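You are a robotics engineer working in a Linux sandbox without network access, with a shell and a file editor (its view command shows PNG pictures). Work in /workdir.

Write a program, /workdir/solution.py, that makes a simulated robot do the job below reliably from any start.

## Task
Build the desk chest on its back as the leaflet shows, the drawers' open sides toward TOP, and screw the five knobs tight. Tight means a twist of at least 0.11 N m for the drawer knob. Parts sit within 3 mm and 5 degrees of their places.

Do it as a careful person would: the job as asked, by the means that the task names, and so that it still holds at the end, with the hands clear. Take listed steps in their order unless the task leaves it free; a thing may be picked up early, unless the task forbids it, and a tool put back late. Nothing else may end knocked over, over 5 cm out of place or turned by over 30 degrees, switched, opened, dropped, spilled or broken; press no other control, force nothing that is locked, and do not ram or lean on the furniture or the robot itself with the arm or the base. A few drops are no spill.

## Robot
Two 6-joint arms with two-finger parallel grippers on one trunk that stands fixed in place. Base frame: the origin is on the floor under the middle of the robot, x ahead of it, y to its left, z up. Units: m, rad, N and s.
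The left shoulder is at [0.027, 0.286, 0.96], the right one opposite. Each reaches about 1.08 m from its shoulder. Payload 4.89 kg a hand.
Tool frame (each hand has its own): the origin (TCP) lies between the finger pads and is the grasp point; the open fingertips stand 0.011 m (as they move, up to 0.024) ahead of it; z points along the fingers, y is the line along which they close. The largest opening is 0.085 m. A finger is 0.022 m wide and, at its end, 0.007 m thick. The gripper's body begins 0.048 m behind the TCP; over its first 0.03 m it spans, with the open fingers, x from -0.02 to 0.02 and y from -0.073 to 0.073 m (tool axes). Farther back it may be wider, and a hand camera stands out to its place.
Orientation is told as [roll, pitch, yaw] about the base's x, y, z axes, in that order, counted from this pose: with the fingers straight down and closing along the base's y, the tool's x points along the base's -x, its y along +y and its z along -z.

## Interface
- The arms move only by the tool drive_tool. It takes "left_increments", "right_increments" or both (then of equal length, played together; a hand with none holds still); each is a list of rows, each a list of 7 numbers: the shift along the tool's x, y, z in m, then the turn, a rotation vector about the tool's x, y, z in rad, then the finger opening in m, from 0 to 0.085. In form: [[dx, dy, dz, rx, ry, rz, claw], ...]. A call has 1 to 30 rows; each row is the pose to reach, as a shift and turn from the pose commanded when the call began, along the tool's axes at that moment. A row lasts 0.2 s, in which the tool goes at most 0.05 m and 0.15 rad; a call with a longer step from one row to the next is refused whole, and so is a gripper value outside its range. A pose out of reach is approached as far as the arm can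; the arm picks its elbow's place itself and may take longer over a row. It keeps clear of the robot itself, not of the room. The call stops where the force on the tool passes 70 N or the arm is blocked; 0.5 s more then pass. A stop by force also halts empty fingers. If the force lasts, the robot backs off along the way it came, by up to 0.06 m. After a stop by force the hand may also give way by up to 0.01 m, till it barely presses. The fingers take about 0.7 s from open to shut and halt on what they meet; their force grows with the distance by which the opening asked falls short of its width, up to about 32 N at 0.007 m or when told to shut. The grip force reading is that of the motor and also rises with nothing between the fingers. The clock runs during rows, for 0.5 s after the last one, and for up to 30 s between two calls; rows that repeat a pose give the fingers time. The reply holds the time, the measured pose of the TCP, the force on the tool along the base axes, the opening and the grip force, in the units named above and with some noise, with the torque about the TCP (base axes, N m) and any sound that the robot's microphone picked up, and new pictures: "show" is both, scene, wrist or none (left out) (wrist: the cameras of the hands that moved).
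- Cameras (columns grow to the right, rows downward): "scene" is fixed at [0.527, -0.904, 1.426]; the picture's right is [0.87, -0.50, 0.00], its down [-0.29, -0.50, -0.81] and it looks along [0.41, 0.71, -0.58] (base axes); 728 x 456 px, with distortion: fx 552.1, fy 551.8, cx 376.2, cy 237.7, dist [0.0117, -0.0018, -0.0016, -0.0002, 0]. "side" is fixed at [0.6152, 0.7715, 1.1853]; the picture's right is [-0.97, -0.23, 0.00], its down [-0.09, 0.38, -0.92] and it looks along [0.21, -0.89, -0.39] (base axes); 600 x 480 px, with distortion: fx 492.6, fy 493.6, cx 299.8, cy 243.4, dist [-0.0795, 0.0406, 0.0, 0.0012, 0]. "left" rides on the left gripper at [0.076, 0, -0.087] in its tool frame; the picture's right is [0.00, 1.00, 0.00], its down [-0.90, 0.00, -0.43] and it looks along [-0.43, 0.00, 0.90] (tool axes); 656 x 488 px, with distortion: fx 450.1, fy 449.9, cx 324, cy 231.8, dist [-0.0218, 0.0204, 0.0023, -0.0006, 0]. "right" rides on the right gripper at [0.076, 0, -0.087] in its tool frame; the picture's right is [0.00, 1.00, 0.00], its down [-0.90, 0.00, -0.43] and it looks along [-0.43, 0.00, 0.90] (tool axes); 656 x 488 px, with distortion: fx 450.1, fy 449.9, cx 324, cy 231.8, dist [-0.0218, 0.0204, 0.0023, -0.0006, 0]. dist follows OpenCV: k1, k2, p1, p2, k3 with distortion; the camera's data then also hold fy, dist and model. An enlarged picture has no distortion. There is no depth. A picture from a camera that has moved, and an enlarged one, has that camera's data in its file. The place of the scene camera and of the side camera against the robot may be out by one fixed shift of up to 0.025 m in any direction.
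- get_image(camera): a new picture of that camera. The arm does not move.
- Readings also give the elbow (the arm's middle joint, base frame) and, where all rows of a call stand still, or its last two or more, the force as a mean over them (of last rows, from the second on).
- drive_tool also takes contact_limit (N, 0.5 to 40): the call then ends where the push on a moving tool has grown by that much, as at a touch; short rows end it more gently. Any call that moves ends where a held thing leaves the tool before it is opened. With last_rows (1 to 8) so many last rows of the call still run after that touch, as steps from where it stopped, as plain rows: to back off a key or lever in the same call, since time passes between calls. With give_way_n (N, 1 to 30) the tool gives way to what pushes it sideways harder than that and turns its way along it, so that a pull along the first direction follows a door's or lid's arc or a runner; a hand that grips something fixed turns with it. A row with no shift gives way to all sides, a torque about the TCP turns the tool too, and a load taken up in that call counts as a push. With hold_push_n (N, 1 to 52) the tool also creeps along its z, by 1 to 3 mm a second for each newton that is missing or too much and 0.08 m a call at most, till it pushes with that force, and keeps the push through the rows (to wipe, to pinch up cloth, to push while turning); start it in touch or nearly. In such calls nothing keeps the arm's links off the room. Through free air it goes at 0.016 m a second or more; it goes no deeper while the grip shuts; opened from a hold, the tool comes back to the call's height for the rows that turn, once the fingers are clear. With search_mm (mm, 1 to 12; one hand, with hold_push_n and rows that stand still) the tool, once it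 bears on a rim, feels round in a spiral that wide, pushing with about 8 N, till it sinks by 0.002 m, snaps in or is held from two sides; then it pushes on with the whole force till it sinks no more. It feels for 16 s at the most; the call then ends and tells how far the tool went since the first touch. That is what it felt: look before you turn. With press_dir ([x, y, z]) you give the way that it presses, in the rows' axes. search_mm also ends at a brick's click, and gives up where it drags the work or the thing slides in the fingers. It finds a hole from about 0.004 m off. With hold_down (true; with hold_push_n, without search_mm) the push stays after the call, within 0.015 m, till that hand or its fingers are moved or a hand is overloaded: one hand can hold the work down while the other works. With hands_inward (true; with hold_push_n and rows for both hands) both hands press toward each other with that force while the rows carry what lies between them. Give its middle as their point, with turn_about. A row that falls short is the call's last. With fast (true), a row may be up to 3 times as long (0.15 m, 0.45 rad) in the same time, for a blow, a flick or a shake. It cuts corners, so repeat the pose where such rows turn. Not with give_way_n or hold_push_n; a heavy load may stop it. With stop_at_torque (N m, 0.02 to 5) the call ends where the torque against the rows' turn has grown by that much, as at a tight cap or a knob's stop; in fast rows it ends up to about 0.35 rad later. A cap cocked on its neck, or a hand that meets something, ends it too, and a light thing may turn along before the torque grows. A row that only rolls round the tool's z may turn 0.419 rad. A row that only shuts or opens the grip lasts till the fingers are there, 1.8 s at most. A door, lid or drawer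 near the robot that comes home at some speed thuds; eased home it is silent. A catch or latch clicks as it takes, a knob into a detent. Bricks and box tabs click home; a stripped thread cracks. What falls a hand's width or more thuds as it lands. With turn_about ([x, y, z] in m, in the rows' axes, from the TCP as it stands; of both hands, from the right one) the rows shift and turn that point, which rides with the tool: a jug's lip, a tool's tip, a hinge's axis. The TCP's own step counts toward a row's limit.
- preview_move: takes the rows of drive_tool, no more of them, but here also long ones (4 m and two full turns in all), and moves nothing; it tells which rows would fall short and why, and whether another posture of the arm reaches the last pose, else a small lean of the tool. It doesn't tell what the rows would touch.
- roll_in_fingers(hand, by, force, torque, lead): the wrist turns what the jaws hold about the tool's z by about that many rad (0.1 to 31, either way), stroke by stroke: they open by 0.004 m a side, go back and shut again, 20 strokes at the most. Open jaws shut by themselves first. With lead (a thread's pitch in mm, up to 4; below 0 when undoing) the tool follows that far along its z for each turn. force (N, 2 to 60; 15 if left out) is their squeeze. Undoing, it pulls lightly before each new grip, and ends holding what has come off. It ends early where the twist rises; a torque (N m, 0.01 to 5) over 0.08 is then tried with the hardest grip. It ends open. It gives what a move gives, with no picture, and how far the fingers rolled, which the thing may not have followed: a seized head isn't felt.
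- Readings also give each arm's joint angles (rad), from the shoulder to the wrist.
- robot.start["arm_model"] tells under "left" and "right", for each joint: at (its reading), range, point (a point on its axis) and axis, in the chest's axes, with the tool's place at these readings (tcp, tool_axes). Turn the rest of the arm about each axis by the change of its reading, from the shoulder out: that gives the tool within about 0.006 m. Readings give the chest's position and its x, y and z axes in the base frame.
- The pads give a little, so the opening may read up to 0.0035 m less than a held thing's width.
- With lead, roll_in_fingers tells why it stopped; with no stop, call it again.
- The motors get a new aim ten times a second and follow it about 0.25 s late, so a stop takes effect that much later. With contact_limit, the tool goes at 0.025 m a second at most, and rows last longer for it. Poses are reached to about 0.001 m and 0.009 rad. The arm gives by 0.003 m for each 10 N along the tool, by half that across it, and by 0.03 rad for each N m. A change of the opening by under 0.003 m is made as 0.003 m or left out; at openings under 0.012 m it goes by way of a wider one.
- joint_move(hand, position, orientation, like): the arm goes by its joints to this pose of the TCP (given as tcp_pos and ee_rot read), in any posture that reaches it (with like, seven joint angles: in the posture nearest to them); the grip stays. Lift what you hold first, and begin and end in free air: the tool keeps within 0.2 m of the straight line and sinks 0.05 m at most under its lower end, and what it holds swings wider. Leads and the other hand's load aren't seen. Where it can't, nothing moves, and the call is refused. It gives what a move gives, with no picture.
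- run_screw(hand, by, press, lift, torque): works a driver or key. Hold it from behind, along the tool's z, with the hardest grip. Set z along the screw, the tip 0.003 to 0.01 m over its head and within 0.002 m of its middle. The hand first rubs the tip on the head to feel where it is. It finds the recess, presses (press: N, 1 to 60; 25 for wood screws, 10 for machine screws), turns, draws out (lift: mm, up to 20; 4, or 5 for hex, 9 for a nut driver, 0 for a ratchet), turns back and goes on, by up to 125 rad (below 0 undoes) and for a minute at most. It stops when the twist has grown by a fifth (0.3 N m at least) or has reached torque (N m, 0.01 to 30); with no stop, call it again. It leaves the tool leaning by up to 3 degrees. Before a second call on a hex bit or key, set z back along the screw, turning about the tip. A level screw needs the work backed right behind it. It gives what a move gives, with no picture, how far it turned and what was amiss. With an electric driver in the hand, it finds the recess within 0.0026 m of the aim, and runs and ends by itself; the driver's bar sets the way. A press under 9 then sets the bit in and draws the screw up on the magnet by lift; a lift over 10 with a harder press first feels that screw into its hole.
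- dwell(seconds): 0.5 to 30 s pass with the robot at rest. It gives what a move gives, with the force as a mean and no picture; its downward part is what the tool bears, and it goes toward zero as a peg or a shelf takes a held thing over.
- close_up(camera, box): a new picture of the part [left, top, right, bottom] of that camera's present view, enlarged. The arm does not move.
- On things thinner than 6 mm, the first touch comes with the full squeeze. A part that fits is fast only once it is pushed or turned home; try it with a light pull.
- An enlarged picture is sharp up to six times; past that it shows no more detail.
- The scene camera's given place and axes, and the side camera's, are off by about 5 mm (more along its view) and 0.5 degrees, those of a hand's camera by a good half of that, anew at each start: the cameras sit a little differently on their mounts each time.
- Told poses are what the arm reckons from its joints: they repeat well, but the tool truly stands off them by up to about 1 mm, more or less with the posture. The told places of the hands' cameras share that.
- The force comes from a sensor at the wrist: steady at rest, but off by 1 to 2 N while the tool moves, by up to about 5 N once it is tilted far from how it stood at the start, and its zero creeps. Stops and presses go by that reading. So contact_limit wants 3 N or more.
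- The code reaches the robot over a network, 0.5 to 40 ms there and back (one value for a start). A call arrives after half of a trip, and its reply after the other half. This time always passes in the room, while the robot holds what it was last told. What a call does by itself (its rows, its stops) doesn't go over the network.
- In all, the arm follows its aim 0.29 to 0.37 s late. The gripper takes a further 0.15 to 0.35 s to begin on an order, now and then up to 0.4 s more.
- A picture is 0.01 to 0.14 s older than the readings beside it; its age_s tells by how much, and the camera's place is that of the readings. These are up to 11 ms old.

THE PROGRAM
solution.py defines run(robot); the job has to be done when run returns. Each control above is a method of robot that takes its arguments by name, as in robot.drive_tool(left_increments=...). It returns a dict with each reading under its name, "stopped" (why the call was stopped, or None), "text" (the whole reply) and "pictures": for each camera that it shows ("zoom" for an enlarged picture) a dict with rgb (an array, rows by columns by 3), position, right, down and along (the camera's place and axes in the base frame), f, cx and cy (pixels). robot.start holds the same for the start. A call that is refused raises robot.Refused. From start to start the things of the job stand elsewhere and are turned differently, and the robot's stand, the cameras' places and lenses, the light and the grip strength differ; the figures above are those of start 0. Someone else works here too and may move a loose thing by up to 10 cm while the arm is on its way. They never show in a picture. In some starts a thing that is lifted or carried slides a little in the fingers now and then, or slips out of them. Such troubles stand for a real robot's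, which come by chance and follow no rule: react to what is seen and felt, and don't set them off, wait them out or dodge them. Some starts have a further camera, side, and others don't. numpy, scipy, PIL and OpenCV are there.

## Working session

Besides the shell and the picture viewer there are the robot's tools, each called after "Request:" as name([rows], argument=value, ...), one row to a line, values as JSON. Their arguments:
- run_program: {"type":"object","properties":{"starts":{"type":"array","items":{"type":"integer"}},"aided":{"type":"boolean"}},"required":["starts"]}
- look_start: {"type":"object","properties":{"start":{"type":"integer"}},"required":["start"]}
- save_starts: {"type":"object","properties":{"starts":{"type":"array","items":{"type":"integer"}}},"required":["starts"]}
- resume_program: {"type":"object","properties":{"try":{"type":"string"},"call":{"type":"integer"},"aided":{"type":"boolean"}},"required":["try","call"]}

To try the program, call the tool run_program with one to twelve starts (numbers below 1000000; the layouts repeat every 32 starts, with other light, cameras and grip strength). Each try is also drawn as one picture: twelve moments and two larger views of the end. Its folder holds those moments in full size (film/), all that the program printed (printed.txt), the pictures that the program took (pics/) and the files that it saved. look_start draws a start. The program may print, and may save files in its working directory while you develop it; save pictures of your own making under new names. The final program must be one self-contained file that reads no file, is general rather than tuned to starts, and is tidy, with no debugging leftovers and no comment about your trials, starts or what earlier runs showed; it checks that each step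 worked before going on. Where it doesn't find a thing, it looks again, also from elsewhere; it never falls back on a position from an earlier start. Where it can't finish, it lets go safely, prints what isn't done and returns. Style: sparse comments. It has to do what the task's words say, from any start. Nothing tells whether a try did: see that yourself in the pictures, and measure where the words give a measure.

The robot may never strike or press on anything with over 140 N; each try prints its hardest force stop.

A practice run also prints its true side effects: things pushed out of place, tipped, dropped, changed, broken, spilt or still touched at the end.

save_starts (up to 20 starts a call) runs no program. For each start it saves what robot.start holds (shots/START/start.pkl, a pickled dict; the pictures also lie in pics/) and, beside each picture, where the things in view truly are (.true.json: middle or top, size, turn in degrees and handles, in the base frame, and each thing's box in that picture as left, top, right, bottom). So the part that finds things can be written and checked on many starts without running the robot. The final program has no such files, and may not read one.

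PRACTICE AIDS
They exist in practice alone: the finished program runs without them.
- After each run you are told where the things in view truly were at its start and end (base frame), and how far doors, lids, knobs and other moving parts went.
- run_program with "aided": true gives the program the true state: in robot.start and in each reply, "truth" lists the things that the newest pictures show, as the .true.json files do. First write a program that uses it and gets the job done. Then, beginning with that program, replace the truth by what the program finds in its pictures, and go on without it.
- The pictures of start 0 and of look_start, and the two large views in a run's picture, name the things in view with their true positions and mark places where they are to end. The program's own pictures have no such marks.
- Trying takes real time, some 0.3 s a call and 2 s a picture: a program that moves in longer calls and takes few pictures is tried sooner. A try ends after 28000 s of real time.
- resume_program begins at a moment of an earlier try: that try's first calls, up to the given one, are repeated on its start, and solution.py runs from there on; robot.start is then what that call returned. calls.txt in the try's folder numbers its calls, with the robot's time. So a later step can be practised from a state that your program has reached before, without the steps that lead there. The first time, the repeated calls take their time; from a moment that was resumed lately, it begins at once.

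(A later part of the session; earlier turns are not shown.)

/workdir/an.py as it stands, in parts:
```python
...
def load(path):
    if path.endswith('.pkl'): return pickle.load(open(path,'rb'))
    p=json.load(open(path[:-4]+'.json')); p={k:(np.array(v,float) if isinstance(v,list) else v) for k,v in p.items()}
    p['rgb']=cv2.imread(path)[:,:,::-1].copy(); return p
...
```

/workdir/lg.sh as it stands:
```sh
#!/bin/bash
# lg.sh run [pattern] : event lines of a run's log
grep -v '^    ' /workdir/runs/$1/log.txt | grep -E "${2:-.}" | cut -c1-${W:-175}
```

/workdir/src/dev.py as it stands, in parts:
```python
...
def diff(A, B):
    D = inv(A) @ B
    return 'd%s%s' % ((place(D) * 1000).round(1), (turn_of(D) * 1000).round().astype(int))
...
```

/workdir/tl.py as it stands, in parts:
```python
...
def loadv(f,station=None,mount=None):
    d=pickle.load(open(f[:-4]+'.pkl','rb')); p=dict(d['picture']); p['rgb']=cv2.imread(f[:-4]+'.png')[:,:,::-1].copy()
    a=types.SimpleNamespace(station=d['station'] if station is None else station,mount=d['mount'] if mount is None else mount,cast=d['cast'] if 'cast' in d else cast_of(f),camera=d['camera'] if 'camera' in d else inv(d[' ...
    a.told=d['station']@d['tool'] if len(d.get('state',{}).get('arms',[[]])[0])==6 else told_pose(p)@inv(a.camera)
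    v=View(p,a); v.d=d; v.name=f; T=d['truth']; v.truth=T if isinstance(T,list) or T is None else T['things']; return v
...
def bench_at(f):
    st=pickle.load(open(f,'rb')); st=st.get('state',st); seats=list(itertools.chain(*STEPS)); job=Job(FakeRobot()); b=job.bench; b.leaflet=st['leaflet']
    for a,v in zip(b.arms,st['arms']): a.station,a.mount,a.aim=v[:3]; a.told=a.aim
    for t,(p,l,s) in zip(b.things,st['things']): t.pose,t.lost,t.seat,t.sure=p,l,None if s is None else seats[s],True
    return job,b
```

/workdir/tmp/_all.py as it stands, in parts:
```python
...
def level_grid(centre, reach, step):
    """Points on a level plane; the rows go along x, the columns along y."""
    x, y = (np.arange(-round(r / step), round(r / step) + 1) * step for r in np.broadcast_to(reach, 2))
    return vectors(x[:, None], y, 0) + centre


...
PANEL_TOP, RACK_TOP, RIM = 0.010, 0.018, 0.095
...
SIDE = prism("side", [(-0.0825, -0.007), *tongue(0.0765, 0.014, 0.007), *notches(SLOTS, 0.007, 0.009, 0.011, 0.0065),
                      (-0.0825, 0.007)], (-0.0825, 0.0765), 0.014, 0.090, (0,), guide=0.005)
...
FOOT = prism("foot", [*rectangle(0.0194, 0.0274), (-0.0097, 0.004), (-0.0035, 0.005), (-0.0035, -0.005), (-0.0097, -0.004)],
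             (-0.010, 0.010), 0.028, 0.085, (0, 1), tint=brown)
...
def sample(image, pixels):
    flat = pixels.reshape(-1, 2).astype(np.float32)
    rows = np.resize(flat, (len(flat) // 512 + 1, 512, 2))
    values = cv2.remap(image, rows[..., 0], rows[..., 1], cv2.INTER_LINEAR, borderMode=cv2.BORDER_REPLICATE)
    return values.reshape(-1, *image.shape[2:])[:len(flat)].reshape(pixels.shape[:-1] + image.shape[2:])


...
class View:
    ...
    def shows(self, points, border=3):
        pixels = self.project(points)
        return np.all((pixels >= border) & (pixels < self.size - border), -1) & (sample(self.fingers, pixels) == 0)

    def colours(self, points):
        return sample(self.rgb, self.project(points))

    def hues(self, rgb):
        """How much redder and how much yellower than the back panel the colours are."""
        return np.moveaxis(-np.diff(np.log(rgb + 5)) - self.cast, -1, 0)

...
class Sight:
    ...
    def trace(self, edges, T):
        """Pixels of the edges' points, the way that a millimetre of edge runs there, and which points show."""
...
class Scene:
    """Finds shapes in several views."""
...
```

View /workdir/tmp/a.png

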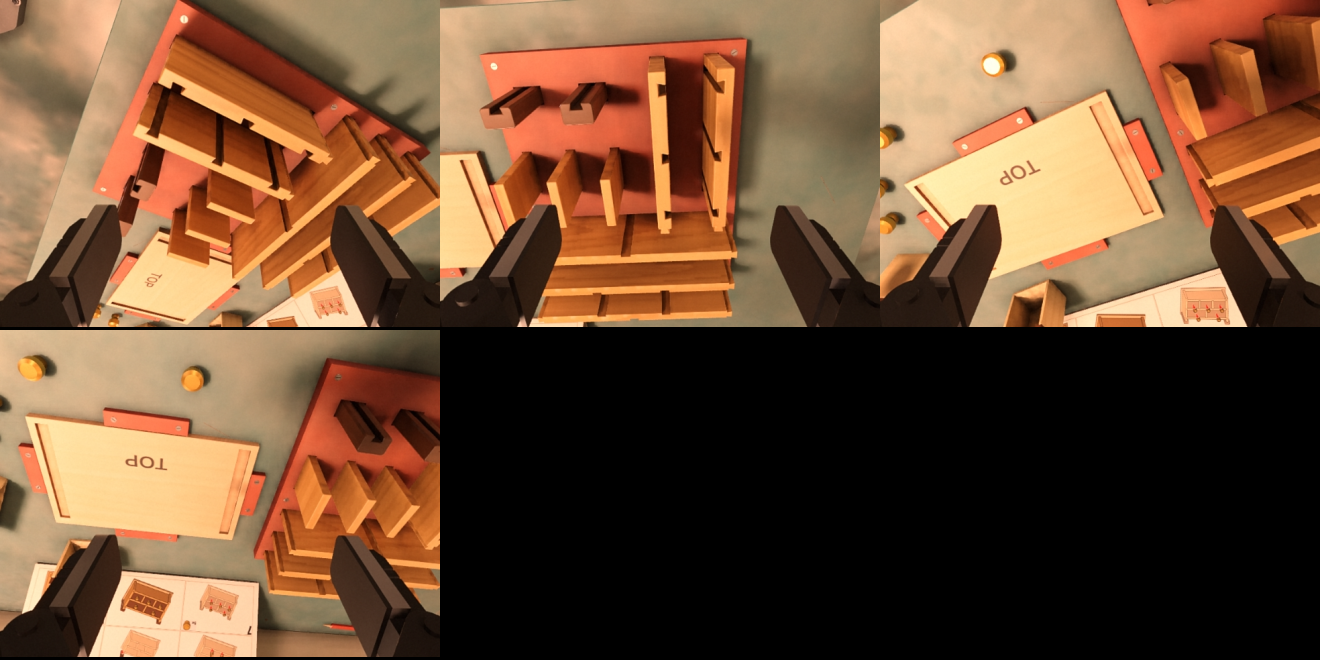

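```bash
cd /workdir && cat src/e_station.py && python3 -c "
from tl import *
for run in ['038_start71','038_start66','038_start75','038_start64']:
    vs=[loadv(f) for f in sorted(glob.glob(f'runs/{run}/02[4-5]*_l.png'))]
    job,b=bench_at(vs[-1].name[:-4]+'.pkl')
    sc=Scene(vs,[])
    cal=[loadv(f,vs[0].d['station'],vs[0].d['mount']) for f in sorted(glob.glob(f'runs/{run}/00[2-9]_cal_l.png'))]
    print(run, vs[0].cast, [np.median(v.colours(level_grid((0,0,PANEL_TOP),(0.07,0.1),0.01)).reshape(-1,3),0).round() for v in cal[:4]])
    for t in b.things:
        if t.shape in (SIDE,FOOT) :
            sc=Scene(vs,[(o.shape,o.pose) for o in b.things if o is not t and o.pose is not None])
            for s in sc.sights:
                for tint,points in t.shape.skin.items():
                    px,_,seen=s.trace(points,t.pose); rgb=sample(s.view.rgb,px[seen]) if seen.any() else None
                    if rgb is not None: print(t.shape.name, seen.sum(), np.median(rgb,0).round(), np.percentile(s.view.hues(rgb),[10,50,90],axis=1).T.round(2).tolist())
"
```

```text
# ---------------------------------------------------------------- the station

SCREWS = np.array([(-0.0048 + a * 0.028, b * 0.1506, 0.0096) for a in (-1, 1) for b in (-1, 1)]
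                  + [(0.0028 + a * 0.1041, b * 0.038, 0.0096) for a in (-1, 1) for b in (-1, 1)]
                  + [(-0.0148, 0.197, 0.0185), (-0.0148, 0.443, 0.0185), (-0.1928, 0.197, 0.0185)])


def spot_station(view):
    """Where the back panel lies between its red stops, with the rack to its left; a pose and a score."""
    step = 0.003
    grid = level_grid((0, 0, PANEL_TOP), (0.45, 0.6), step)
    seen = view.shows(grid)
    rgb = view.colours(grid)
    picture = np.dstack([np.clip(redness(rgb), -0.1, 0.3) * 3, np.log(rgb[..., 0] + 20) * 0.5]).astype(np.float32)
    picture[~seen] = np.median(picture[seen], 0)
    best = (0, None)
    for yaw in np.arange(-0.4, 0.41, 0.025):
        x, y, _ = np.moveaxis(carry(upright((0, 0, 0), -yaw), level_grid((0, 0, 0), (0.14, 0.21), step)), -1, 0)
        model = np.zeros(x.shape + (2,), np.float32)
        model[(abs(x - 0.0028) < 0.114) & (abs(y) < 0.048)] = (1, 0.15)
        model[(abs(x + 0.0048) < 0.038) & (abs(y) < 0.16)] = (1, 0.15)
        model[(abs(x - 0.0028) < 0.0935) & (abs(y) < 0.14)] = (0.35, 0.45)
        model[(x < 0.145) & (y > 0.185)] = (1, 0)
        scores = cv2.matchTemplate(picture, model, cv2.TM_CCOEFF_NORMED)
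        i, j = np.unravel_index(scores.argmax(), scores.shape)
        if scores[i, j] > best[0]:
            best = scores[i, j], upright((*grid[i + x.shape[0] // 2, j + x.shape[1] // 2, :2], 0), yaw)
    return best


def find_screw(view, spot, within):
    """The pixel of a grey screw head on red near the spot, if one shows."""
    if not view.shows(spot, 12):
        return None
    step = 0.00025
    grid = level_grid(spot, within + 0.006, step)
    red = redness(view.colours(grid))
    radius = norm(level_grid((0, 0, 0), 0.006, step), axis=-1)
    ring, head = (radius > 0.004) & (radius < 0.0058), radius < 0.0032
    scores = cv2.filter2D(red, -1, (ring / ring.sum() - head / head.sum()).astype(np.float32))
    scores[norm(grid - spot, axis=-1) > within] = 0
    if scores.max() < 0.1:
        return None
    centre = grid[np.unravel_index(scores.argmax(), scores.shape)]
    for _ in range(4):
        radius = norm(grid - centre, axis=-1)
        around = red[(radius > 0.0045) & (radius < 0.006)]
        contrast = np.median(around) - np.median(red[radius < 0.0025])
        if around.std() >= 0.25 * contrast:
            return None
        weights = np.clip(((np.median(around) - red) / contrast - 0.25) * 2, 0, 1) * (radius < 0.005)
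        centre = np.tensordot(weights, grid, 2) / weights.sum()
    return view.project(centre)


def fit_frames(arm, views, within):
    """Fits the station's pose and the camera's seat on the hand to the screws. Gives the count of good ones."""
    sightings = []
    for view in views:
        found = [(screw, find_screw(view, screw, within)) for screw in SCREWS]
        found = [pair for pair in found if pair[1] is not None]
        if found:
            sightings.append((view, *map(np.array, zip(*found))))
    if not sightings:
        return 0
    start = np.r_[place(arm.mount), turn_of(arm.mount), place(arm.station), turn_of(arm.station)]
    usual = np.r_[np.zeros(6), start[6:9], 0, 0, start[11]]
    spread = np.array([0.004] * 3 + [0.006] * 3 + [0.03, 0.03, 0.01, 0.002, 0.002, 0.05])

    def misses(p):
        camera, back = arm.camera @ frame(p[:3], p[3:6]), inv(frame(p[6:9], p[9:]))
        errors = [view.project(screws, back @ view.told @ camera) - pixels for view, screws, pixels in sightings]
        return np.r_[np.concatenate(errors).ravel(), 0.5 * (p - usual) / spread]

    fit = least_squares(misses, start, x_scale=0.001, loss="soft_l1", f_scale=0.5)
    arm.mount, arm.station = frame(fit.x[:3], fit.x[3:6]), frame(fit.x[6:9], fit.x[9:])
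    for view in views:
        view.locate(arm)
    return int(np.sum(norm(fit.fun[:-12].reshape(-1, 2), axis=1) < 1))


def colour_cast(views):
    """The hues of the bare back panel."""
    panel = level_grid(PANEL_TOP * Z, (0.07, 0.1), 0.02)
    rgb = np.concatenate([view.colours(panel[view.shows(panel)]) for view in views])
    return np.median(views[0].hues(rgb[rgb[:, 0] <= max(245, np.median(rgb[:, 0]))]), 1)
038_start71 [0.183 0.355] [array([255., 220., 151.], dtype=float32), array([255., 212., 145.], dtype=float32), array([255., 216., 151.], dtype=float32), array([255., 210., 146.], dtype=float32)]
side 56 [128.  48.  13.] [[0.07, 0.72, 0.87], [0.11, 0.52, 0.79]]
side 36 [243. 163.  89.] [[0.14, 0.2, 0.49], [0.23, 0.29, 0.34]]
side 62 [180.  92.  34.] [[0.13, 0.45, 0.55], [0.15, 0.52, 0.57]]
side 71 [190.  99.  43.] [[0.25, 0.44, 0.68], [0.32, 0.39, 0.56]]
foot 25 [101.  43.  26.] [[0.31, 0.52, 0.77], [-0.04, 0.17, 0.37]]
foot 39 [87. 31. 13.] [[0.31, 0.75, 0.9], [0.02, 0.22, 0.41]]
foot 35 [87. 31. 14.] [[0.29, 0.71, 1.08], [-0.01, 0.29, 0.62]]
foot 39 [100.  34.  15.] [[0.34, 0.7, 0.85], [0.04, 0.19, 0.38]]
038_start66 [0.0975 0.1773] [array([222., 200., 165.], dtype=float32), array([235., 212., 175.], dtype=float32), array([224., 203., 170.], dtype=float32), array([219., 198., 165.], dtype=float32)]
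side 56 [96. 48. 15.] [[0.04, 0.54, 0.68], [0.14, 0.66, 0.82]]
side 36 [159. 123.  74.] [[0.07, 0.15, 0.32], [0.24, 0.31, 0.38]]
side 56 [125.  82.  35.] [[0.07, 0.31, 0.45], [0.17, 0.58, 0.62]]
side 71 [142.  96.  47.] [[0.11, 0.29, 0.52], [0.33, 0.44, 0.82]]
foot 32 [72. 46. 32.] [[0.16, 0.29, 0.67], [0.02, 0.12, 0.41]]
foot 39 [59. 25. 12.] [[0.15, 0.65, 0.82], [0.06, 0.28, 0.47]]
foot 35 [64. 32. 19.] [[0.14, 0.54, 0.81], [0.04, 0.27, 0.6]]
foot 39 [74. 32. 17.] [[0.18, 0.54, 0.7], [0.07, 0.22, 0.39]]
038_start75 [0.1606 0.2791] [array([231., 196., 146.], dtype=float32), array([235., 199., 148.], dtype=float32), array([221., 188., 140.], dtype=float32), array([222., 188., 141.], dtype=float32)]
side 54 [95. 44. 16.] [[0.05, 0.48, 0.63], [0.11, 0.55, 0.73]]
side 36 [165. 122.  70.] [[0.1, 0.14, 0.37], [0.23, 0.26, 0.32]]
side 56 [124.  76.  33.] [[0.09, 0.31, 0.39], [0.13, 0.41, 0.5]]
side 71 [118.  74.  38.] [[0.14, 0.28, 0.53], [0.25, 0.35, 0.62]]
foot 30 [75. 47. 32.] [[0.15, 0.29, 0.62], [-0.05, 0.09, 0.29]]
foot 39 [48. 19.  8.] [[0.16, 0.6, 0.77], [-0.01, 0.14, 0.36]]
foot 32 [79. 36. 23.] [[0.12, 0.52, 0.7], [-0.08, 0.12, 0.46]]
foot 39 [55. 23. 10.] [[0.18, 0.53, 0.78], [-0.02, 0.13, 0.4]]
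038_start64 [0.1377 0.279 ] [array([219., 189., 141.], dtype=float32), array([224., 194., 143.], dtype=float32), array([211., 182., 135.], dtype=float32), array([210., 181., 134.], dtype=float32)]
side 56 [72. 33. 10.] [[0.06, 0.49, 0.64], [0.07, 0.41, 0.74]]
side 36 [139. 102.  58.] [[0.11, 0.16, 0.42], [0.22, 0.28, 0.36]]
side 56 [108.  66.  26.] [[0.1, 0.33, 0.4], [0.13, 0.49, 0.58]]
side 71 [110.  70.  34.] [[0.15, 0.28, 0.58], [0.22, 0.34, 0.48]]
foot 28 [89. 55. 38.] [[0.03, 0.22, 0.59], [-0.1, 0.01, 0.31]]
foot 39 [48. 20. 10.] [[0.14, 0.48, 0.63], [-0.03, 0.11, 0.32]]
foot 35 [67. 31. 17.] [[0.11, 0.54, 0.76], [-0.06, 0.13, 0.43]]
foot 39 [51. 21. 11.] [[0.15, 0.48, 0.66], [0.02, 0.14, 0.33]]
```

```bash
cd /workdir && cat > tmp/cast.py <<'E'
from tl import *
def med(vs,pts):
    rgb=np.concatenate([v.colours(pts[v.shows(pts)]) for v in vs if v.shows(pts).any()])
    m=np.median(rgb,0); return m, -np.diff(np.log(m+5))
stops=np.array([(x,y,PANEL_TOP) for x in (-0.02,-0.005,0.01) for y in (-0.151,0.151)]+[(x,y,PANEL_TOP) for x in (-0.101,0.107) for y in (-0.02,0,0.02)])
rack=np.array([(x,0.197,RACK_TOP) for x in np.arange(-0.18,-0.03,0.01)])
for run in sorted(glob.glob('runs/03[4-8]_*')):
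  for h in 'lr':
    fs=sorted(glob.glob(f'{run}/*_cal_{h}.png'))[1:9]
    if len(fs)<4: continue
    last=pickle.load(open(fs[-1][:-4]+'.pkl','rb'))
    vs=[loadv(g,last['station'],last['mount']) for g in fs[::2]]
    p,ph=med(vs,level_grid(PANEL_TOP*Z,(0.07,0.1),0.02).reshape(-1,3)); s,sh=med(vs,stops)
    print(run[5:],h,p.round(),s.round(),ph.round(2),(sh-ph).round(2))
E
PYTHONPATH=. python3 tmp/cast.py
```

```text
Traceback (most recent call last):
  File "/workdir/tmp/cast.py", line 1, in <module>
    from tl import *
  File "/workdir/tl.py", line 3, in <module>
    open('/workdir/tmp/_all.py','w').write(src); exec(compile(src,'/workdir/tmp/_all.py','exec'))
                                                 ~~~~^^^^^^^^^^^^^^^^^^^^^^^^^^^^^^^^^^^^^^^^^^^^
  File "/workdir/tmp/_all.py", line 12, in <module>
    import cv2
ModuleNotFoundError: No module named 'cv2'
```

```bash
cd /workdir && PYTHONPATH=.:$PYTHONPATH python3 tmp/cast.py
```

```text
035_start0 l [220. 192. 144.] [181.  95.  69.] [0.14 0.28] [0.48 0.02]
035_start0 r [208. 177. 127.] [174.  91.  66.] [0.16 0.32] [ 0.47 -0.02]
035_start1 l [196. 177. 137.] [163.  92.  65.] [0.1  0.25] [0.45 0.08]
035_start1 r [231. 191. 134.] [200. 105.  72.] [0.19 0.34] [0.44 0.01]
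035_start6 l [193. 165. 125.] [155.  80.  59.] [0.15 0.27] [0.48 0.01]
035_start6 r [181. 148. 103.] [159.  82.  57.] [0.2  0.34] [0.43 0.  ]
035_start9 l [216. 201. 166.] [189. 110.  85.] [0.07 0.18] [0.44 0.07]
035_start9 r [229. 189. 138.] [201.  99.  68.] [0.19 0.31] [0.5  0.05]
036_start33 l [228. 199. 151.] [182. 100.  73.] [0.13 0.27] [0.45 0.03]
036_start33 r [171. 138.  97.] [147.  74.  50.] [0.21 0.34] [0.45 0.03]
037_start33 l [228. 200. 151.] [182. 101.  73.] [0.13 0.27] [0.44 0.04]
037_start33 r [170. 137.  96.] [146.  73.  49.] [0.21 0.34] [0.44 0.03]
037_start34 l [254. 232. 173.] [219. 118.  86.] [0.09 0.29] [0.51 0.02]
037_start34 r [204. 176. 125.] [170.  90.  61.] [0.15 0.33] [0.46 0.03]
037_start35 l [213. 194. 154.] [176. 100.  77.] [0.09 0.23] [0.45 0.02]
037_start35 r [196. 169. 127.] [171.  93.  69.] [0.14 0.27] [0.45 0.01]
037_start36 l [197. 180. 139.] [166.  93.  67.] [0.09 0.25] [0.46 0.06]
037_start36 r [158. 148. 113.] [138.  81.  59.] [0.06 0.26] [0.45 0.04]
037_start37 l [207. 183. 151.] [181. 108.  84.] [0.12 0.18] [0.38 0.05]
037_start37 r [213. 184. 144.] [178.  92.  67.] [0.14 0.24] [0.49 0.06]
037_start39 l [253. 236. 195.] [226. 137. 106.] [0.07 0.18] [0.42 0.06]
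037_start39 r [221. 190. 143.] [196. 114.  83.] [0.15 0.28] [0.38 0.03]
037_start40 l [224. 206. 160.] [194. 114.  85.] [0.08 0.24] [0.43 0.04]
037_start40 r [210. 184. 135.] [187. 103.  73.] [0.13 0.3 ] [0.44 0.03]
037_start42 l [232. 200. 148.] [190. 104.  72.] [0.14 0.3 ] [0.44 0.05]
037_start42 r [192. 159. 113.] [175.  90.  61.] [0.18 0.33] [0.46 0.03]
037_start43 l [232. 200. 152.] [195. 102.  72.] [0.14 0.27] [0.48 0.06]
037_start43 r [203. 175. 128.] [177.  93.  66.] [0.15 0.3 ] [0.47 0.03]
037_start44 l [220. 205. 172.] [190. 117.  90.] [0.07 0.17] [0.4  0.07]
037_start44 r [209. 185. 142.] [185. 103.  76.] [0.12 0.25] [0.45 0.04]
037_start45 l [234. 200. 160.] [199. 113.  83.] [0.15 0.22] [0.39 0.08]
037_start45 r [194. 167. 125.] [177.  97.  70.] [0.15 0.28] [0.43 0.03]
037_start46 l [234. 211. 177.] [201. 120.  94.] [0.1  0.17] [0.4  0.06]
037_start46 r [229. 204. 165.] [202. 113.  90.] [0.11 0.21] [0.45 0.01]
038_start64 l [214. 187. 140.] [176.  95.  67.] [0.14 0.28] [0.46 0.05]
038_start64 r [196. 168. 120.] [165.  86.  61.] [0.15 0.32] [0.47 0.01]
038_start65 l [236. 205. 156.] [196. 105.  75.] [0.14 0.27] [0.46 0.06]
038_start65 r [224. 186. 135.] [195. 102.  72.] [0.18 0.31] [0.45 0.02]
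038_start66 l [223. 201. 167.] [194. 115.  87.] [0.1  0.18] [0.41 0.08]
038_start66 r [197. 167. 129.] [180.  98.  73.] [0.16 0.25] [0.42 0.03]
038_start67 l [219. 195. 145.] [176.  97.  71.] [0.11 0.29] [0.46 0.01]
038_start67 r [187. 163. 118.] [162.  87.  62.] [0.13 0.31] [0.46 0.  ]
038_start69 l [230. 200. 152.] [197. 109.  80.] [0.14 0.27] [0.44 0.03]
038_start69 r [194. 165. 120.] [161.  81.  55.] [0.16 0.31] [0.51 0.05]
038_start70 l [234. 210. 167.] [202. 114.  87.] [0.11 0.22] [0.44 0.05]
038_start70 r [208. 178. 133.] [195. 107.  79.] [0.15 0.28] [0.43 0.  ]
038_start71 l [255. 212. 147.] [254. 118.  75.] [0.18 0.35] [0.57 0.08]
038_start71 r [234. 172. 117.] [207.  98.  64.] [0.3  0.37] [0.43 0.02]
038_start73 l [228. 200. 152.] [190. 103.  77.] [0.13 0.27] [0.46 0.01]
038_start73 r [199. 172. 122.] [165.  84.  58.] [0.14 0.33] [0.51 0.01]
038_start74 l [211. 186. 137.] [177.  96.  68.] [0.13 0.3 ] [0.46 0.03]
038_start74 r [229. 191. 134.] [196. 103.  70.] [0.17 0.35] [0.44 0.02]
038_start75 l [228. 194. 146.] [194. 103.  72.] [0.16 0.28] [0.46 0.05]
038_start75 r [223. 191. 140.] [192. 101.  73.] [0.15 0.3 ] [0.47 0.01]
038_start77 l [254. 230. 181.] [221. 126.  98.] [0.1  0.23] [0.45 0.01]
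038_start77 r [207. 182. 136.] [191. 106.  79.] [0.13 0.28] [0.44 0.  ]
038_start79 l [221. 200. 160.] [190. 110.  83.] [0.1  0.22] [0.43 0.05]
038_start79 r [226. 190. 139.] [208. 112.  82.] [0.17 0.3 ] [ 0.43 -0.  ]
```

```bash
cd /workdir && sed -i 's/s,sh=med(vs,stops)/s,sh=med(vs,rack)/; s/03\[4-8\]_\*/038_*/' tmp/cast.py && PYTHONPATH=.:$PYTHONPATH python3 tmp/cast.py; cat src/d_arm.py
```

```text
038_start64 l [214. 187. 140.] [128.  70.  44.] [0.14 0.28] [0.43 0.14]
038_start64 r [196. 168. 120.] [127.  63.  43.] [0.15 0.32] [0.52 0.02]
038_start65 l [236. 205. 156.] [170.  95.  68.] [0.14 0.27] [0.42 0.05]
038_start65 r [224. 186. 135.] [153.  73.  48.] [0.18 0.31] [0.53 0.07]
038_start66 l [223. 201. 167.] [174. 101.  76.] [0.1  0.18] [0.42 0.09]
038_start66 r [197. 167. 129.] [159.  83.  58.] [0.16 0.25] [0.47 0.07]
038_start67 l [219. 195. 145.] [150.  91.  64.] [0.11 0.29] [0.36 0.04]
038_start67 r [187. 163. 118.] [128.  66.  45.] [0.13 0.31] [0.5  0.03]
038_start69 l [230. 200. 152.] [168.  90.  62.] [0.14 0.27] [0.47 0.08]
038_start69 r [194. 165. 120.] [132.  65.  43.] [0.16 0.31] [0.52 0.05]
038_start70 l [234. 210. 167.] [173.  98.  73.] [0.11 0.22] [0.44 0.05]
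038_start70 r [208. 178. 133.] [159.  85.  60.] [0.15 0.28] [0.45 0.04]
038_start71 l [255. 212. 147.] [223. 100.  63.] [0.18 0.35] [0.59 0.08]
038_start71 r [234. 172. 117.] [170.  77.  47.] [0.3  0.37] [0.46 0.08]
038_start73 l [228. 200. 152.] [150.  86.  60.] [0.13 0.27] [0.41 0.08]
038_start73 r [199. 172. 122.] [144.  76.  51.] [0.14 0.33] [0.47 0.04]
038_start74 l [211. 186. 137.] [151.  85.  59.] [0.13 0.3 ] [0.43 0.05]
038_start74 r [229. 191. 134.] [164.  84.  55.] [0.17 0.35] [0.47 0.04]
038_start75 l [228. 194. 146.] [173.  93.  63.] [0.16 0.28] [0.44 0.08]
038_start75 r [223. 191. 140.] [159.  79.  53.] [0.15 0.3 ] [0.52 0.08]
038_start77 l [254. 230. 181.] [195. 115.  83.] [0.1  0.23] [0.42 0.07]
038_start77 r [207. 182. 136.] [156.  83.  57.] [0.13 0.28] [0.48 0.06]
038_start79 l [221. 200. 160.] [160.  91.  66.] [0.1  0.22] [0.44 0.08]
038_start79 r [226. 190. 139.] [171.  89.  60.] [0.17 0.3 ] [0.46 0.07]


# ---------------------------------------------------------------- the arms

SLACK = 0.010  # the least by which the fingers open wider than what they take
SENSOR = 0.145  # behind the TCP; the moment about it is free of the force's noise
BLANKET = block((-0.6, 0.6), (-0.9, 0.9), (-0.1, 0.1))  # an empty hand travels over all that may stand on the bench
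DETOURS = [(0, 0), (-0.04, 0), (-0.1, 0), (-0.2, 0), (-0.3, 0), (-0.1, 0.1), (-0.1, -0.1), (0, 0.1), (0, -0.1), (0.06, 0)]


def camera_pose(target, distance, heading, dip):
    """The pose of the tool from which its camera looks at the target."""
    along = np.array([math.cos(heading) * math.cos(dip), math.sin(heading) * math.cos(dip), -math.sin(dip)])
    return tool(target - along * distance, heading, dip + 0.444 - PI / 2) @ frame((-0.076, 0, 0.087))


def backed(T, by=0.05):
    return T @ frame(-by * Z)


class Arm:
    """Hold is the pose of the tool in the frame of its load; failed lists poses at which a step did not work."""

    def __init__(self, robot, name):
        self.robot, self.name = robot, name
        self.side = 1 if name == "left" else -1
        self.shoulder = np.array([0.06, 0.42 * self.side, 0.96])
        self.station, self.mount, self.cast = frame((0.85, 0, 0.74)), np.eye(4), np.zeros(2)
        self.claw, self.failed = OPEN, []
        self.load = self.hold = self.width = None
        self.read(robot.start)
        self.aim, self.camera = self.told, inv(self.told) @ told_pose(robot.start["pictures"][name])

    def read(self, reply):
        self.reply = reply
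        self.told = tool(reply[self.name + "_tcp_pos"], *reply[self.name + "_ee_rot"][::-1])
        self.force = self.station[:3, :3].T @ reply[self.name + "_force"]
        self.moment = self.station[:3, :3].T @ reply[self.name + "_moment"]
        self.wrist_moment = self.moment + np.cross(SENSOR * self.pose[:3, 2], self.force)
        self.gap = reply[self.name + "_opening"]

    @property
    def pose(self):
        return inv(self.station) @ self.told

    @property
    def goal(self):
        return inv(self.station) @ self.aim

    @property
    def base(self):
        return carry(inv(self.station), self.shoulder)

    def heading(self, point):
        return math.atan2(point[1] - self.base[1], point[0] - self.base[0])

    def posture(self, T):
        """The reach to spare (-1 where a joint is out of its range), the last joint's angle, the wrist's three joints."""
        T = self.station @ T
        wrist = place(T) - 0.242 * T[..., :3, 2] - self.shoulder
        offset = self.side * np.arcsin(0.134 / np.maximum(norm(wrist[..., :2], axis=-1), 0.2))
        azimuth = np.arctan2(wrist[..., 1], wrist[..., 0]) + offset
        across = vectors(-np.sin(azimuth), np.cos(azimuth), 0)
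        link = np.cross(T[..., :3, 2], across)
        spin = np.arctan2(*(-np.sum(T[..., :3, k] * link, -1) for k in (1, 0)))
        knee = wrist - 0.1 * unit(link)
        joints = np.stack([wrist, knee, knee + self.side * 0.134 * across], -2)
        spare = 0.817 - norm(joints[..., 2, :], axis=-1)
        able = (norm(link, axis=-1) > 0.4) & (abs(spin) < 2.9) & (spare < 0.52) & (self.side * wrist[..., 1] > -0.7)
        return np.where(able, spare, -1), spin, carry(inv(self.station), joints + self.shoulder)

    def spare(self, T):
        return self.posture(T)[0]

    def balls(self, T, gap, slack=0.0):
        centres, radii = hand_balls(gap, slack)
        return np.concatenate([carry(T, centres), self.posture(T)[2]], -2), np.r_[radii, [0.062] * 3]

    def room(self, T, gap, boxes, slack=0.0, far=0.02):
        return clearance(*self.balls(T, gap, slack), boxes, far)

    def drive(self, poses, claw=None, **options):
        """Runs through the poses. Tells whether a touch ended the move."""
        claws = np.broadcast_to(self.claw if claw is None else claw, len(poses))
        self.claw = claws[-1]
        for first in range(0, len(poses), 30):
            steps = inv(self.goal) @ np.array(poses[first:first + 30])
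            rows = np.round(np.c_[place(steps), turn_of(steps), claws[first:first + 30]], 4)
            try:
                self.read(self.robot.drive_tool(**{self.name + "_increments": rows.tolist()}, **options))
            except self.robot.Refused as refusal:
                raise Trouble(f"a move of the {self.name} arm was refused: {refusal}") from refusal
            start, self.aim = self.aim, self.aim @ frame(rows[-1, :3], rows[-1, 3:6])
            why = self.reply["stopped"]
            if why and "as far along as the tool got" in why:
                way = unit(place(self.aim) - place(start))
                self.aim = frame(way * (way @ (place(self.told) - place(self.aim)))) @ self.aim
                return True
            if why:
                self.aim = self.told
                if self.load and ("left the tool" in why or self.gap < self.width - 0.004):
                    self.lose_load()
                if "torque grew" in why:
                    return True
                raise Trouble(f"the {self.name} arm stopped: {why}")
        if norm(place(self.told) - place(self.aim)) > 0.02:
            self.aim = self.told
            raise Trouble(f"the {self.name} arm fell short")
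        return False

    def lose_load(self):
        thing, self.load = self.load, None
        thing.pose, thing.lost = self.pose @ inv(self.hold), True
        self.grip(self.width + SLACK)
        self.move(backed(self.goal), step=0.02)
        raise Dropped(f"a {thing.shape.name} slipped out of the fingers")

    def move(self, *poses, step=0.04, swing=0.13, stay=0, **options):
        path = [self.goal]
        for T in poses:
            path.extend(between(path[-1], T, step, swing))
        return self.drive(path[1:] + path[-1:] * stay, **options)

    def grip(self, claw):
        self.drive([self.goal], claw=min(claw, OPEN))

    def rest(self, rows=4):
        """Stands still, for steady readings."""
        self.drive([self.goal] * rows)

    def settle(self, T, lever=0.05):
        """Moves to T and takes out what the joints fall short of it."""
        self.move(T)
        for attempt in range(5):
            miss = inv(T) @ self.pose
            if math.hypot(norm(place(miss)), lever * norm(turn_of(miss))) < 0.0008 + 0.0001 * attempt:
                break
            self.aim = self.told
            self.move(T)

    def route(self, start, end, boxes, load=None, width=OPEN):
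        """A way over the boxes, or None. A load, given as points in the tool frame, is carried as low as may be.

        Tall boxes may be passed as closely as the ends of the way lie to them.
        """
        def balls(path):
            centres, radii = self.balls(path, width)
            return (centres, radii) if load is None else (np.concatenate([centres, carry(path, load)], 1), np.r_[radii, [0.004] * len(load)])

        step, margin = (0.04, 0.03) if load is None else (0.02, 0.025)
        routes, ends = [], balls(np.array([start, end]))
        berths = [([box for box in boxes if corners(box)[:, 2].max() <= 0.25] + [BLANKET] * (load is None), margin)]
        berths += [([box], clearance(*ends, [box], margin).min() - 0.002) for box in boxes if corners(box)[:, 2].max() > 0.25]
        for (x, y), turns in itertools.product(DETOURS, (0, 1, -1)):
            stops = [start, shifted(start, x, y), shifted(end, x, y), end]
            legs = [between(a, b, step, 0.125, n) for a, b, n in zip(stops, stops[1:], (0, turns, 0))]
            path = np.concatenate([[start], *legs, [end]] if x or y else [[start], legs[1], [end]])
            if self.spare(path[1:]).min() < -0.1:
                continue
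            if load is not None:
                path[:, 2, 3] = min(start[2, 3], end[2, 3])
            (centres, radii), rise = balls(path), np.zeros(len(path))
            for group, berth in berths:
                rise += headroom(centres + rise[:, None, None] * Z, radii, group, berth)
            needed = path[:, 2, 3] + rise
            needed[[0, -2]] = np.maximum(needed[[0, -2]], (start[2, 3], end[2, 3]))
            count = np.arange(len(path))
            path[:, 2, 3] = np.max(needed - 0.04 * np.maximum(abs(count[:, None] - count) - 0.5, 0), 1)
            path[-1] = end
            if self.spare(path[1:]).min() >= min(0.002, self.spare(start) - 0.003) and needed.max() < 0.75:
                if load is None:
                    return path
                middles = carry(path, load.mean(0))
                off_bench = clearance(middles[:, None] * (1, 1, 0), 0, [BENCH]) > 0
                routes.append((np.sum(0.02 + carry(path, load)[..., 2].min(1) + off_bench), len(routes), path))
        return min(routes)[2] if routes else None

    def travel(self, end, boxes, **options):
        load = (carry(inv(self.hold), self.load.shape.core), self.width) if self.load else ()
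        path = self.route(self.goal, end, boxes, *load)
        if path is None:
            raise Trouble(f"the {self.name} arm has no way to {np.round(place(end), 3)}")
        self.move(*path[int(np.allclose(path[0], self.goal)):], step=0.048, swing=0.14, **options)
        lag = inv(self.aim) @ self.told
        self.aim = self.aim @ frame(0.3 * place(lag), 0.3 * turn_of(lag))

    def look(self):
        return View(self.robot.get_image(camera=self.name)["pictures"][self.name], self)

    def watch(self, other):
        """A picture of the other hand's load, enlarged twice."""
        usual = self.robot.start["pictures"][self.name]
        x, y, z = carry(inv(self.pose @ self.camera), place(other.pose @ inv(other.hold)))
        half = np.array(usual["rgb"].shape[1::-1]) // 2
        corner = np.clip(np.array([x, y]) / max(z, 0.01) * usual["f"] + half / 2, 0, half).astype(int)
        view = View(self.robot.close_up(camera=self.name, box=np.r_[corner, corner + half].tolist())["pictures"]["zoom"], self)
        view.hide(other.pose, other.gap)
        return view
```

```bash
cd /workdir && W=200 ./lg.sh 038_start79 | grep -v '^ check\|^ search' | head -50
```

```text
SURVEY lost: []
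BEARINGS T[ 0.8497 -0.0005  0.7405][-0. -0.  0.] T[ 0.8498 -0.      0.74  ][-0. -0. -0.] T[ 0.2614 -0.0292  0.1333][0.41 0.42 1.53]
ADVANCE call 49 open 20
PLAN side T[-0.1097  0.3651  0.0487][-0.  0. -0.]  1.18 l w14 tip[-3  0  9] tilt0.26 -> right side
 last look d[ 0.  -0.1 -0. ][ 0  0 -1]
 regard 28 True s0.44/0.44 d[1.2 0.  0.7][0 4 0] TAKEN truth[-1  1  0] y-90.0 t0
 regard 30 True s0.43/0.46 d[-0.3  0.1 -0.1][0 3 1]  truth[-1  0  0] y-90.0 t0
ADVANCE call 81 open 19
PLAN side T[-0.1097  0.4202  0.049 ][0.   0.   3.14]  0.64 l w14 tip[-3  0 -9] tilt0.00 -> left side
 last look d[ 0.  -0.3  0. ][ 0  0 -1]
FORCED DROP side 11 18 T[-0.0271  0.1973  0.1597][ 0.01 -0.    3.14]
TROUBLE a side slipped out of the fingers
ADVANCE call 224 open 19
PLAN side T[-0.0361  0.2045  0.1035][-1.04 -0.2   2.9 ]  1.37 l w14 tip[-19   0  18] tilt0.57 -> left side
 last look d[0.  0.2 0. ][2 0 3]
TROUBLE the fingers did not get hold of a side
ADVANCE call 258 open 19
PLAN side T[-0.0366  0.209   0.1039][-1.03 -0.19  2.9 ]  1.38 l w14 tip[-3  0  0] tilt0.57 -> left side
 last look d[-0.  -0.1  0. ][-2  0 -2]
 regard 118 False s0.63/0.63 d[-0.5  0.2  2.2][0 4 0] TAKEN truth[-1  0 -1] y90.0 t180
 enter failed
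 regard 120 False s0.43/0.55 d[ 1.4 -0.   6. ][  0 -80   0] TAKEN truth[-1  1 -1] y93.0 t175
 enter failed
 regard 122 False s0.49/0.55 d[ 1.2 -0.1  3.6][  0 -78   0] TAKEN truth[-2  1 -1] y93.0 t175
 enter failed
 regard 124 False s0.49/0.54 d[0.6 0.  4. ][  0 -67   0] TAKEN truth[0 1 1] y93.0 t175
 enter failed
 regard 126 False s0.43/0.59 d[ 1.8 -0.3  3.4][  -1 -117   -1] TAKEN truth[ 0  1 -1] y90.0 t173
 enter failed
 regard 128 False s0.43/0.51 d[ 3.2  0.  -0.1][  0 -93   0] TAKEN truth[-1  1 -1] y92.0 t175
 enter failed
 regard 130 False s0.44/0.59 d[1.8 0.  2.5][   0 -124    0] TAKEN truth[ 0  1 -2] y89.0 t174
 enter failed
 regard 132 False s0.38/0.46 d[-3.8  0.   0.9][ 0 12  0] TAKEN truth[ 4  1 -1] y96.0 t177
 enter failed
 regard 134 False s0.44/0.47 d[-1.3 -0.1  1.7][ 0 16  0] TAKEN truth[ 2  1 -1] y94.0 t178
 enter failed
 regard 136 False s0.60/0.60 d[ 2.4 -0.3  1.1][-1 12  0] TAKEN truth[ 0  1 -1] y90.0 t178
 enter failed
 regard 138 True s0.59/0.59 d[-0.3 -0.4  0.2][-1 19 -1] TAKEN truth[-1  0 -1] y90.0 t179
 enter failed
 regard 140 True s0.59/0.60 d[-0.3 -0.1  0.6][  0 -10  -1]  truth[-1  1 -1] y90.0 t179
 regard 142 True s0.58/0.58 d[-0.3 -0.3  0.2][0 0 0]  truth[-1  1 -1] y90.0 t179
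ADVANCE call 416 open 18
PLAN floor T[0.0157 0.3204 0.047 ][0.09 0.09 1.57]  2.85 l w12 tip[ 0  0 17] tilt0.54 -> floor
 last look d[ 0.  -0.1 -0. ][ 0  0 -1]
FORCED DROP floor 1 19 T[0.0207 0.2824 0.138 ][0.08 0.08 1.57]
TROUBLE a floor slipped out of the fingers
ADVANCE call 452 open 18
PLAN floor T[0.0221 0.3076 0.0607][0.   0.   1.53]  1.83 l w12 tip[0 0 8] tilt0.52 -> floor
```

```bash
cd /workdir && W=220 ./lg.sh 038_start79 | grep -v '^ check\|^ search' | sed -n 50,110p; tail -5 runs/038_start79/calls.txt | cut -c1-300
```

```text
PLAN floor T[0.0221 0.3076 0.0607][0.   0.   1.53]  1.83 l w12 tip[0 0 8] tilt0.52 -> floor
 last look d[0. 0. 0.][ 0  0 -1]
 regard 163 True s0.66/0.66 d[-0.5  0.1  0.6][-1  4  1]  truth[0 0 0] y-90.0 t0
 regard 165 False s0.66/0.66 d[-0.9  0.2  0.7][ 0 42 -1] TAKEN truth[ 0 -1 -1] y-90.0 t3
 regard 167 True s0.65/0.66 d[-0.1  0.2  0.2][0 3 0]  truth[ 0  0 -1] y-90.0 t1
ADVANCE call 496 open 17
PLAN top T[0.0613 0.32   0.047 ][-0.02 -0.01  1.57]  0.95 l w12 tip[0 0 8] tilt0.02 -> top
 last look d[0.  0.1 0. ][ 0  0 -2]
 regard 174 True s0.58/0.58 d[ 0.3 -0.1  0.4][-1 -6  1]  truth[ 0  0 -1] y-90.0 t1
 regard 176 True s0.57/0.57 d[0.7 0.  0.5][ 0 -6  0]  truth[ 1  0 -1] y-90.0 t0
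ADVANCE call 526 open 16
PLAN shelf T[0.1107 0.3199 0.0476][-0.01 -0.02  1.57]  1.34 l w12 tip[0 0 0] tilt0.26 -> shelf
 last look d[ 0.  -0.3  0. ][0 0 0]
 regard 183 True s0.63/0.63 d[0.9 0.2 0.1][0 1 0]  truth[ 0  0 -2] y-90.0 t1
 regard 185 True s0.65/0.65 d[ 0.3 -0.  -0.3][ 1 -3  0]  truth[0 0 0] y-90.0 t0
ADVANCE call 556 open 15
PLAN divider T[ 0.2276 -0.0387  0.0573][-0.52  1.51  2.06]  NONE
PLAN divider T[-0.0647  0.2579  0.0458][-0.    0.   -0.01]  0.61 l w10 tip[0 0 8] tilt0.00 -> left divider
 last look d[0.  0.1 0. ][0 0 1]
FORCED DROP divider 8 15 T[-0.0452  0.1076  0.1627][0. 0. 0.]
TROUBLE a divider slipped out of the fingers
ADVANCE call 596 open 15
PLAN divider T[ 0.2271 -0.0383  0.0576][-0.51  1.51  2.07]  NONE
PLAN divider T[-0.0868  0.2042  0.022 ][-1.55 -0.27  0.23]  6.29 l w56 tip[  0  -2 -26] tilt0.52 -> T[-0.15    0.12    0.0425][ 0.    0.   -0.79]
 last look d[-0.  -0.3  0. ][ 0  0 -1]
 regard 210 True s0.63/0.63 d[-0.3  0.4  0.3][  0 -12   1]  truth[0 0 0] y46.0 t179
TROUBLE the left arm fell short
CRASH Traceback (most recent call last):
  File "solution.py", line 2146, in _
  File "solution.py", line 1974, in run
  File "solution.py", line 1961, in work
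  File "solution.py", line 1952, in take_stock
  File "solution.py", line 2030, in new
  File "solution.py", line 2161, in _
RuntimeError: enough reviews
622 1075.1 s drive_tool
623 1076.0 s drive_tool
624 1076.8 s drive_tool
625 1077.6 s drive_tool
626 1078.5 s drive_tool
```

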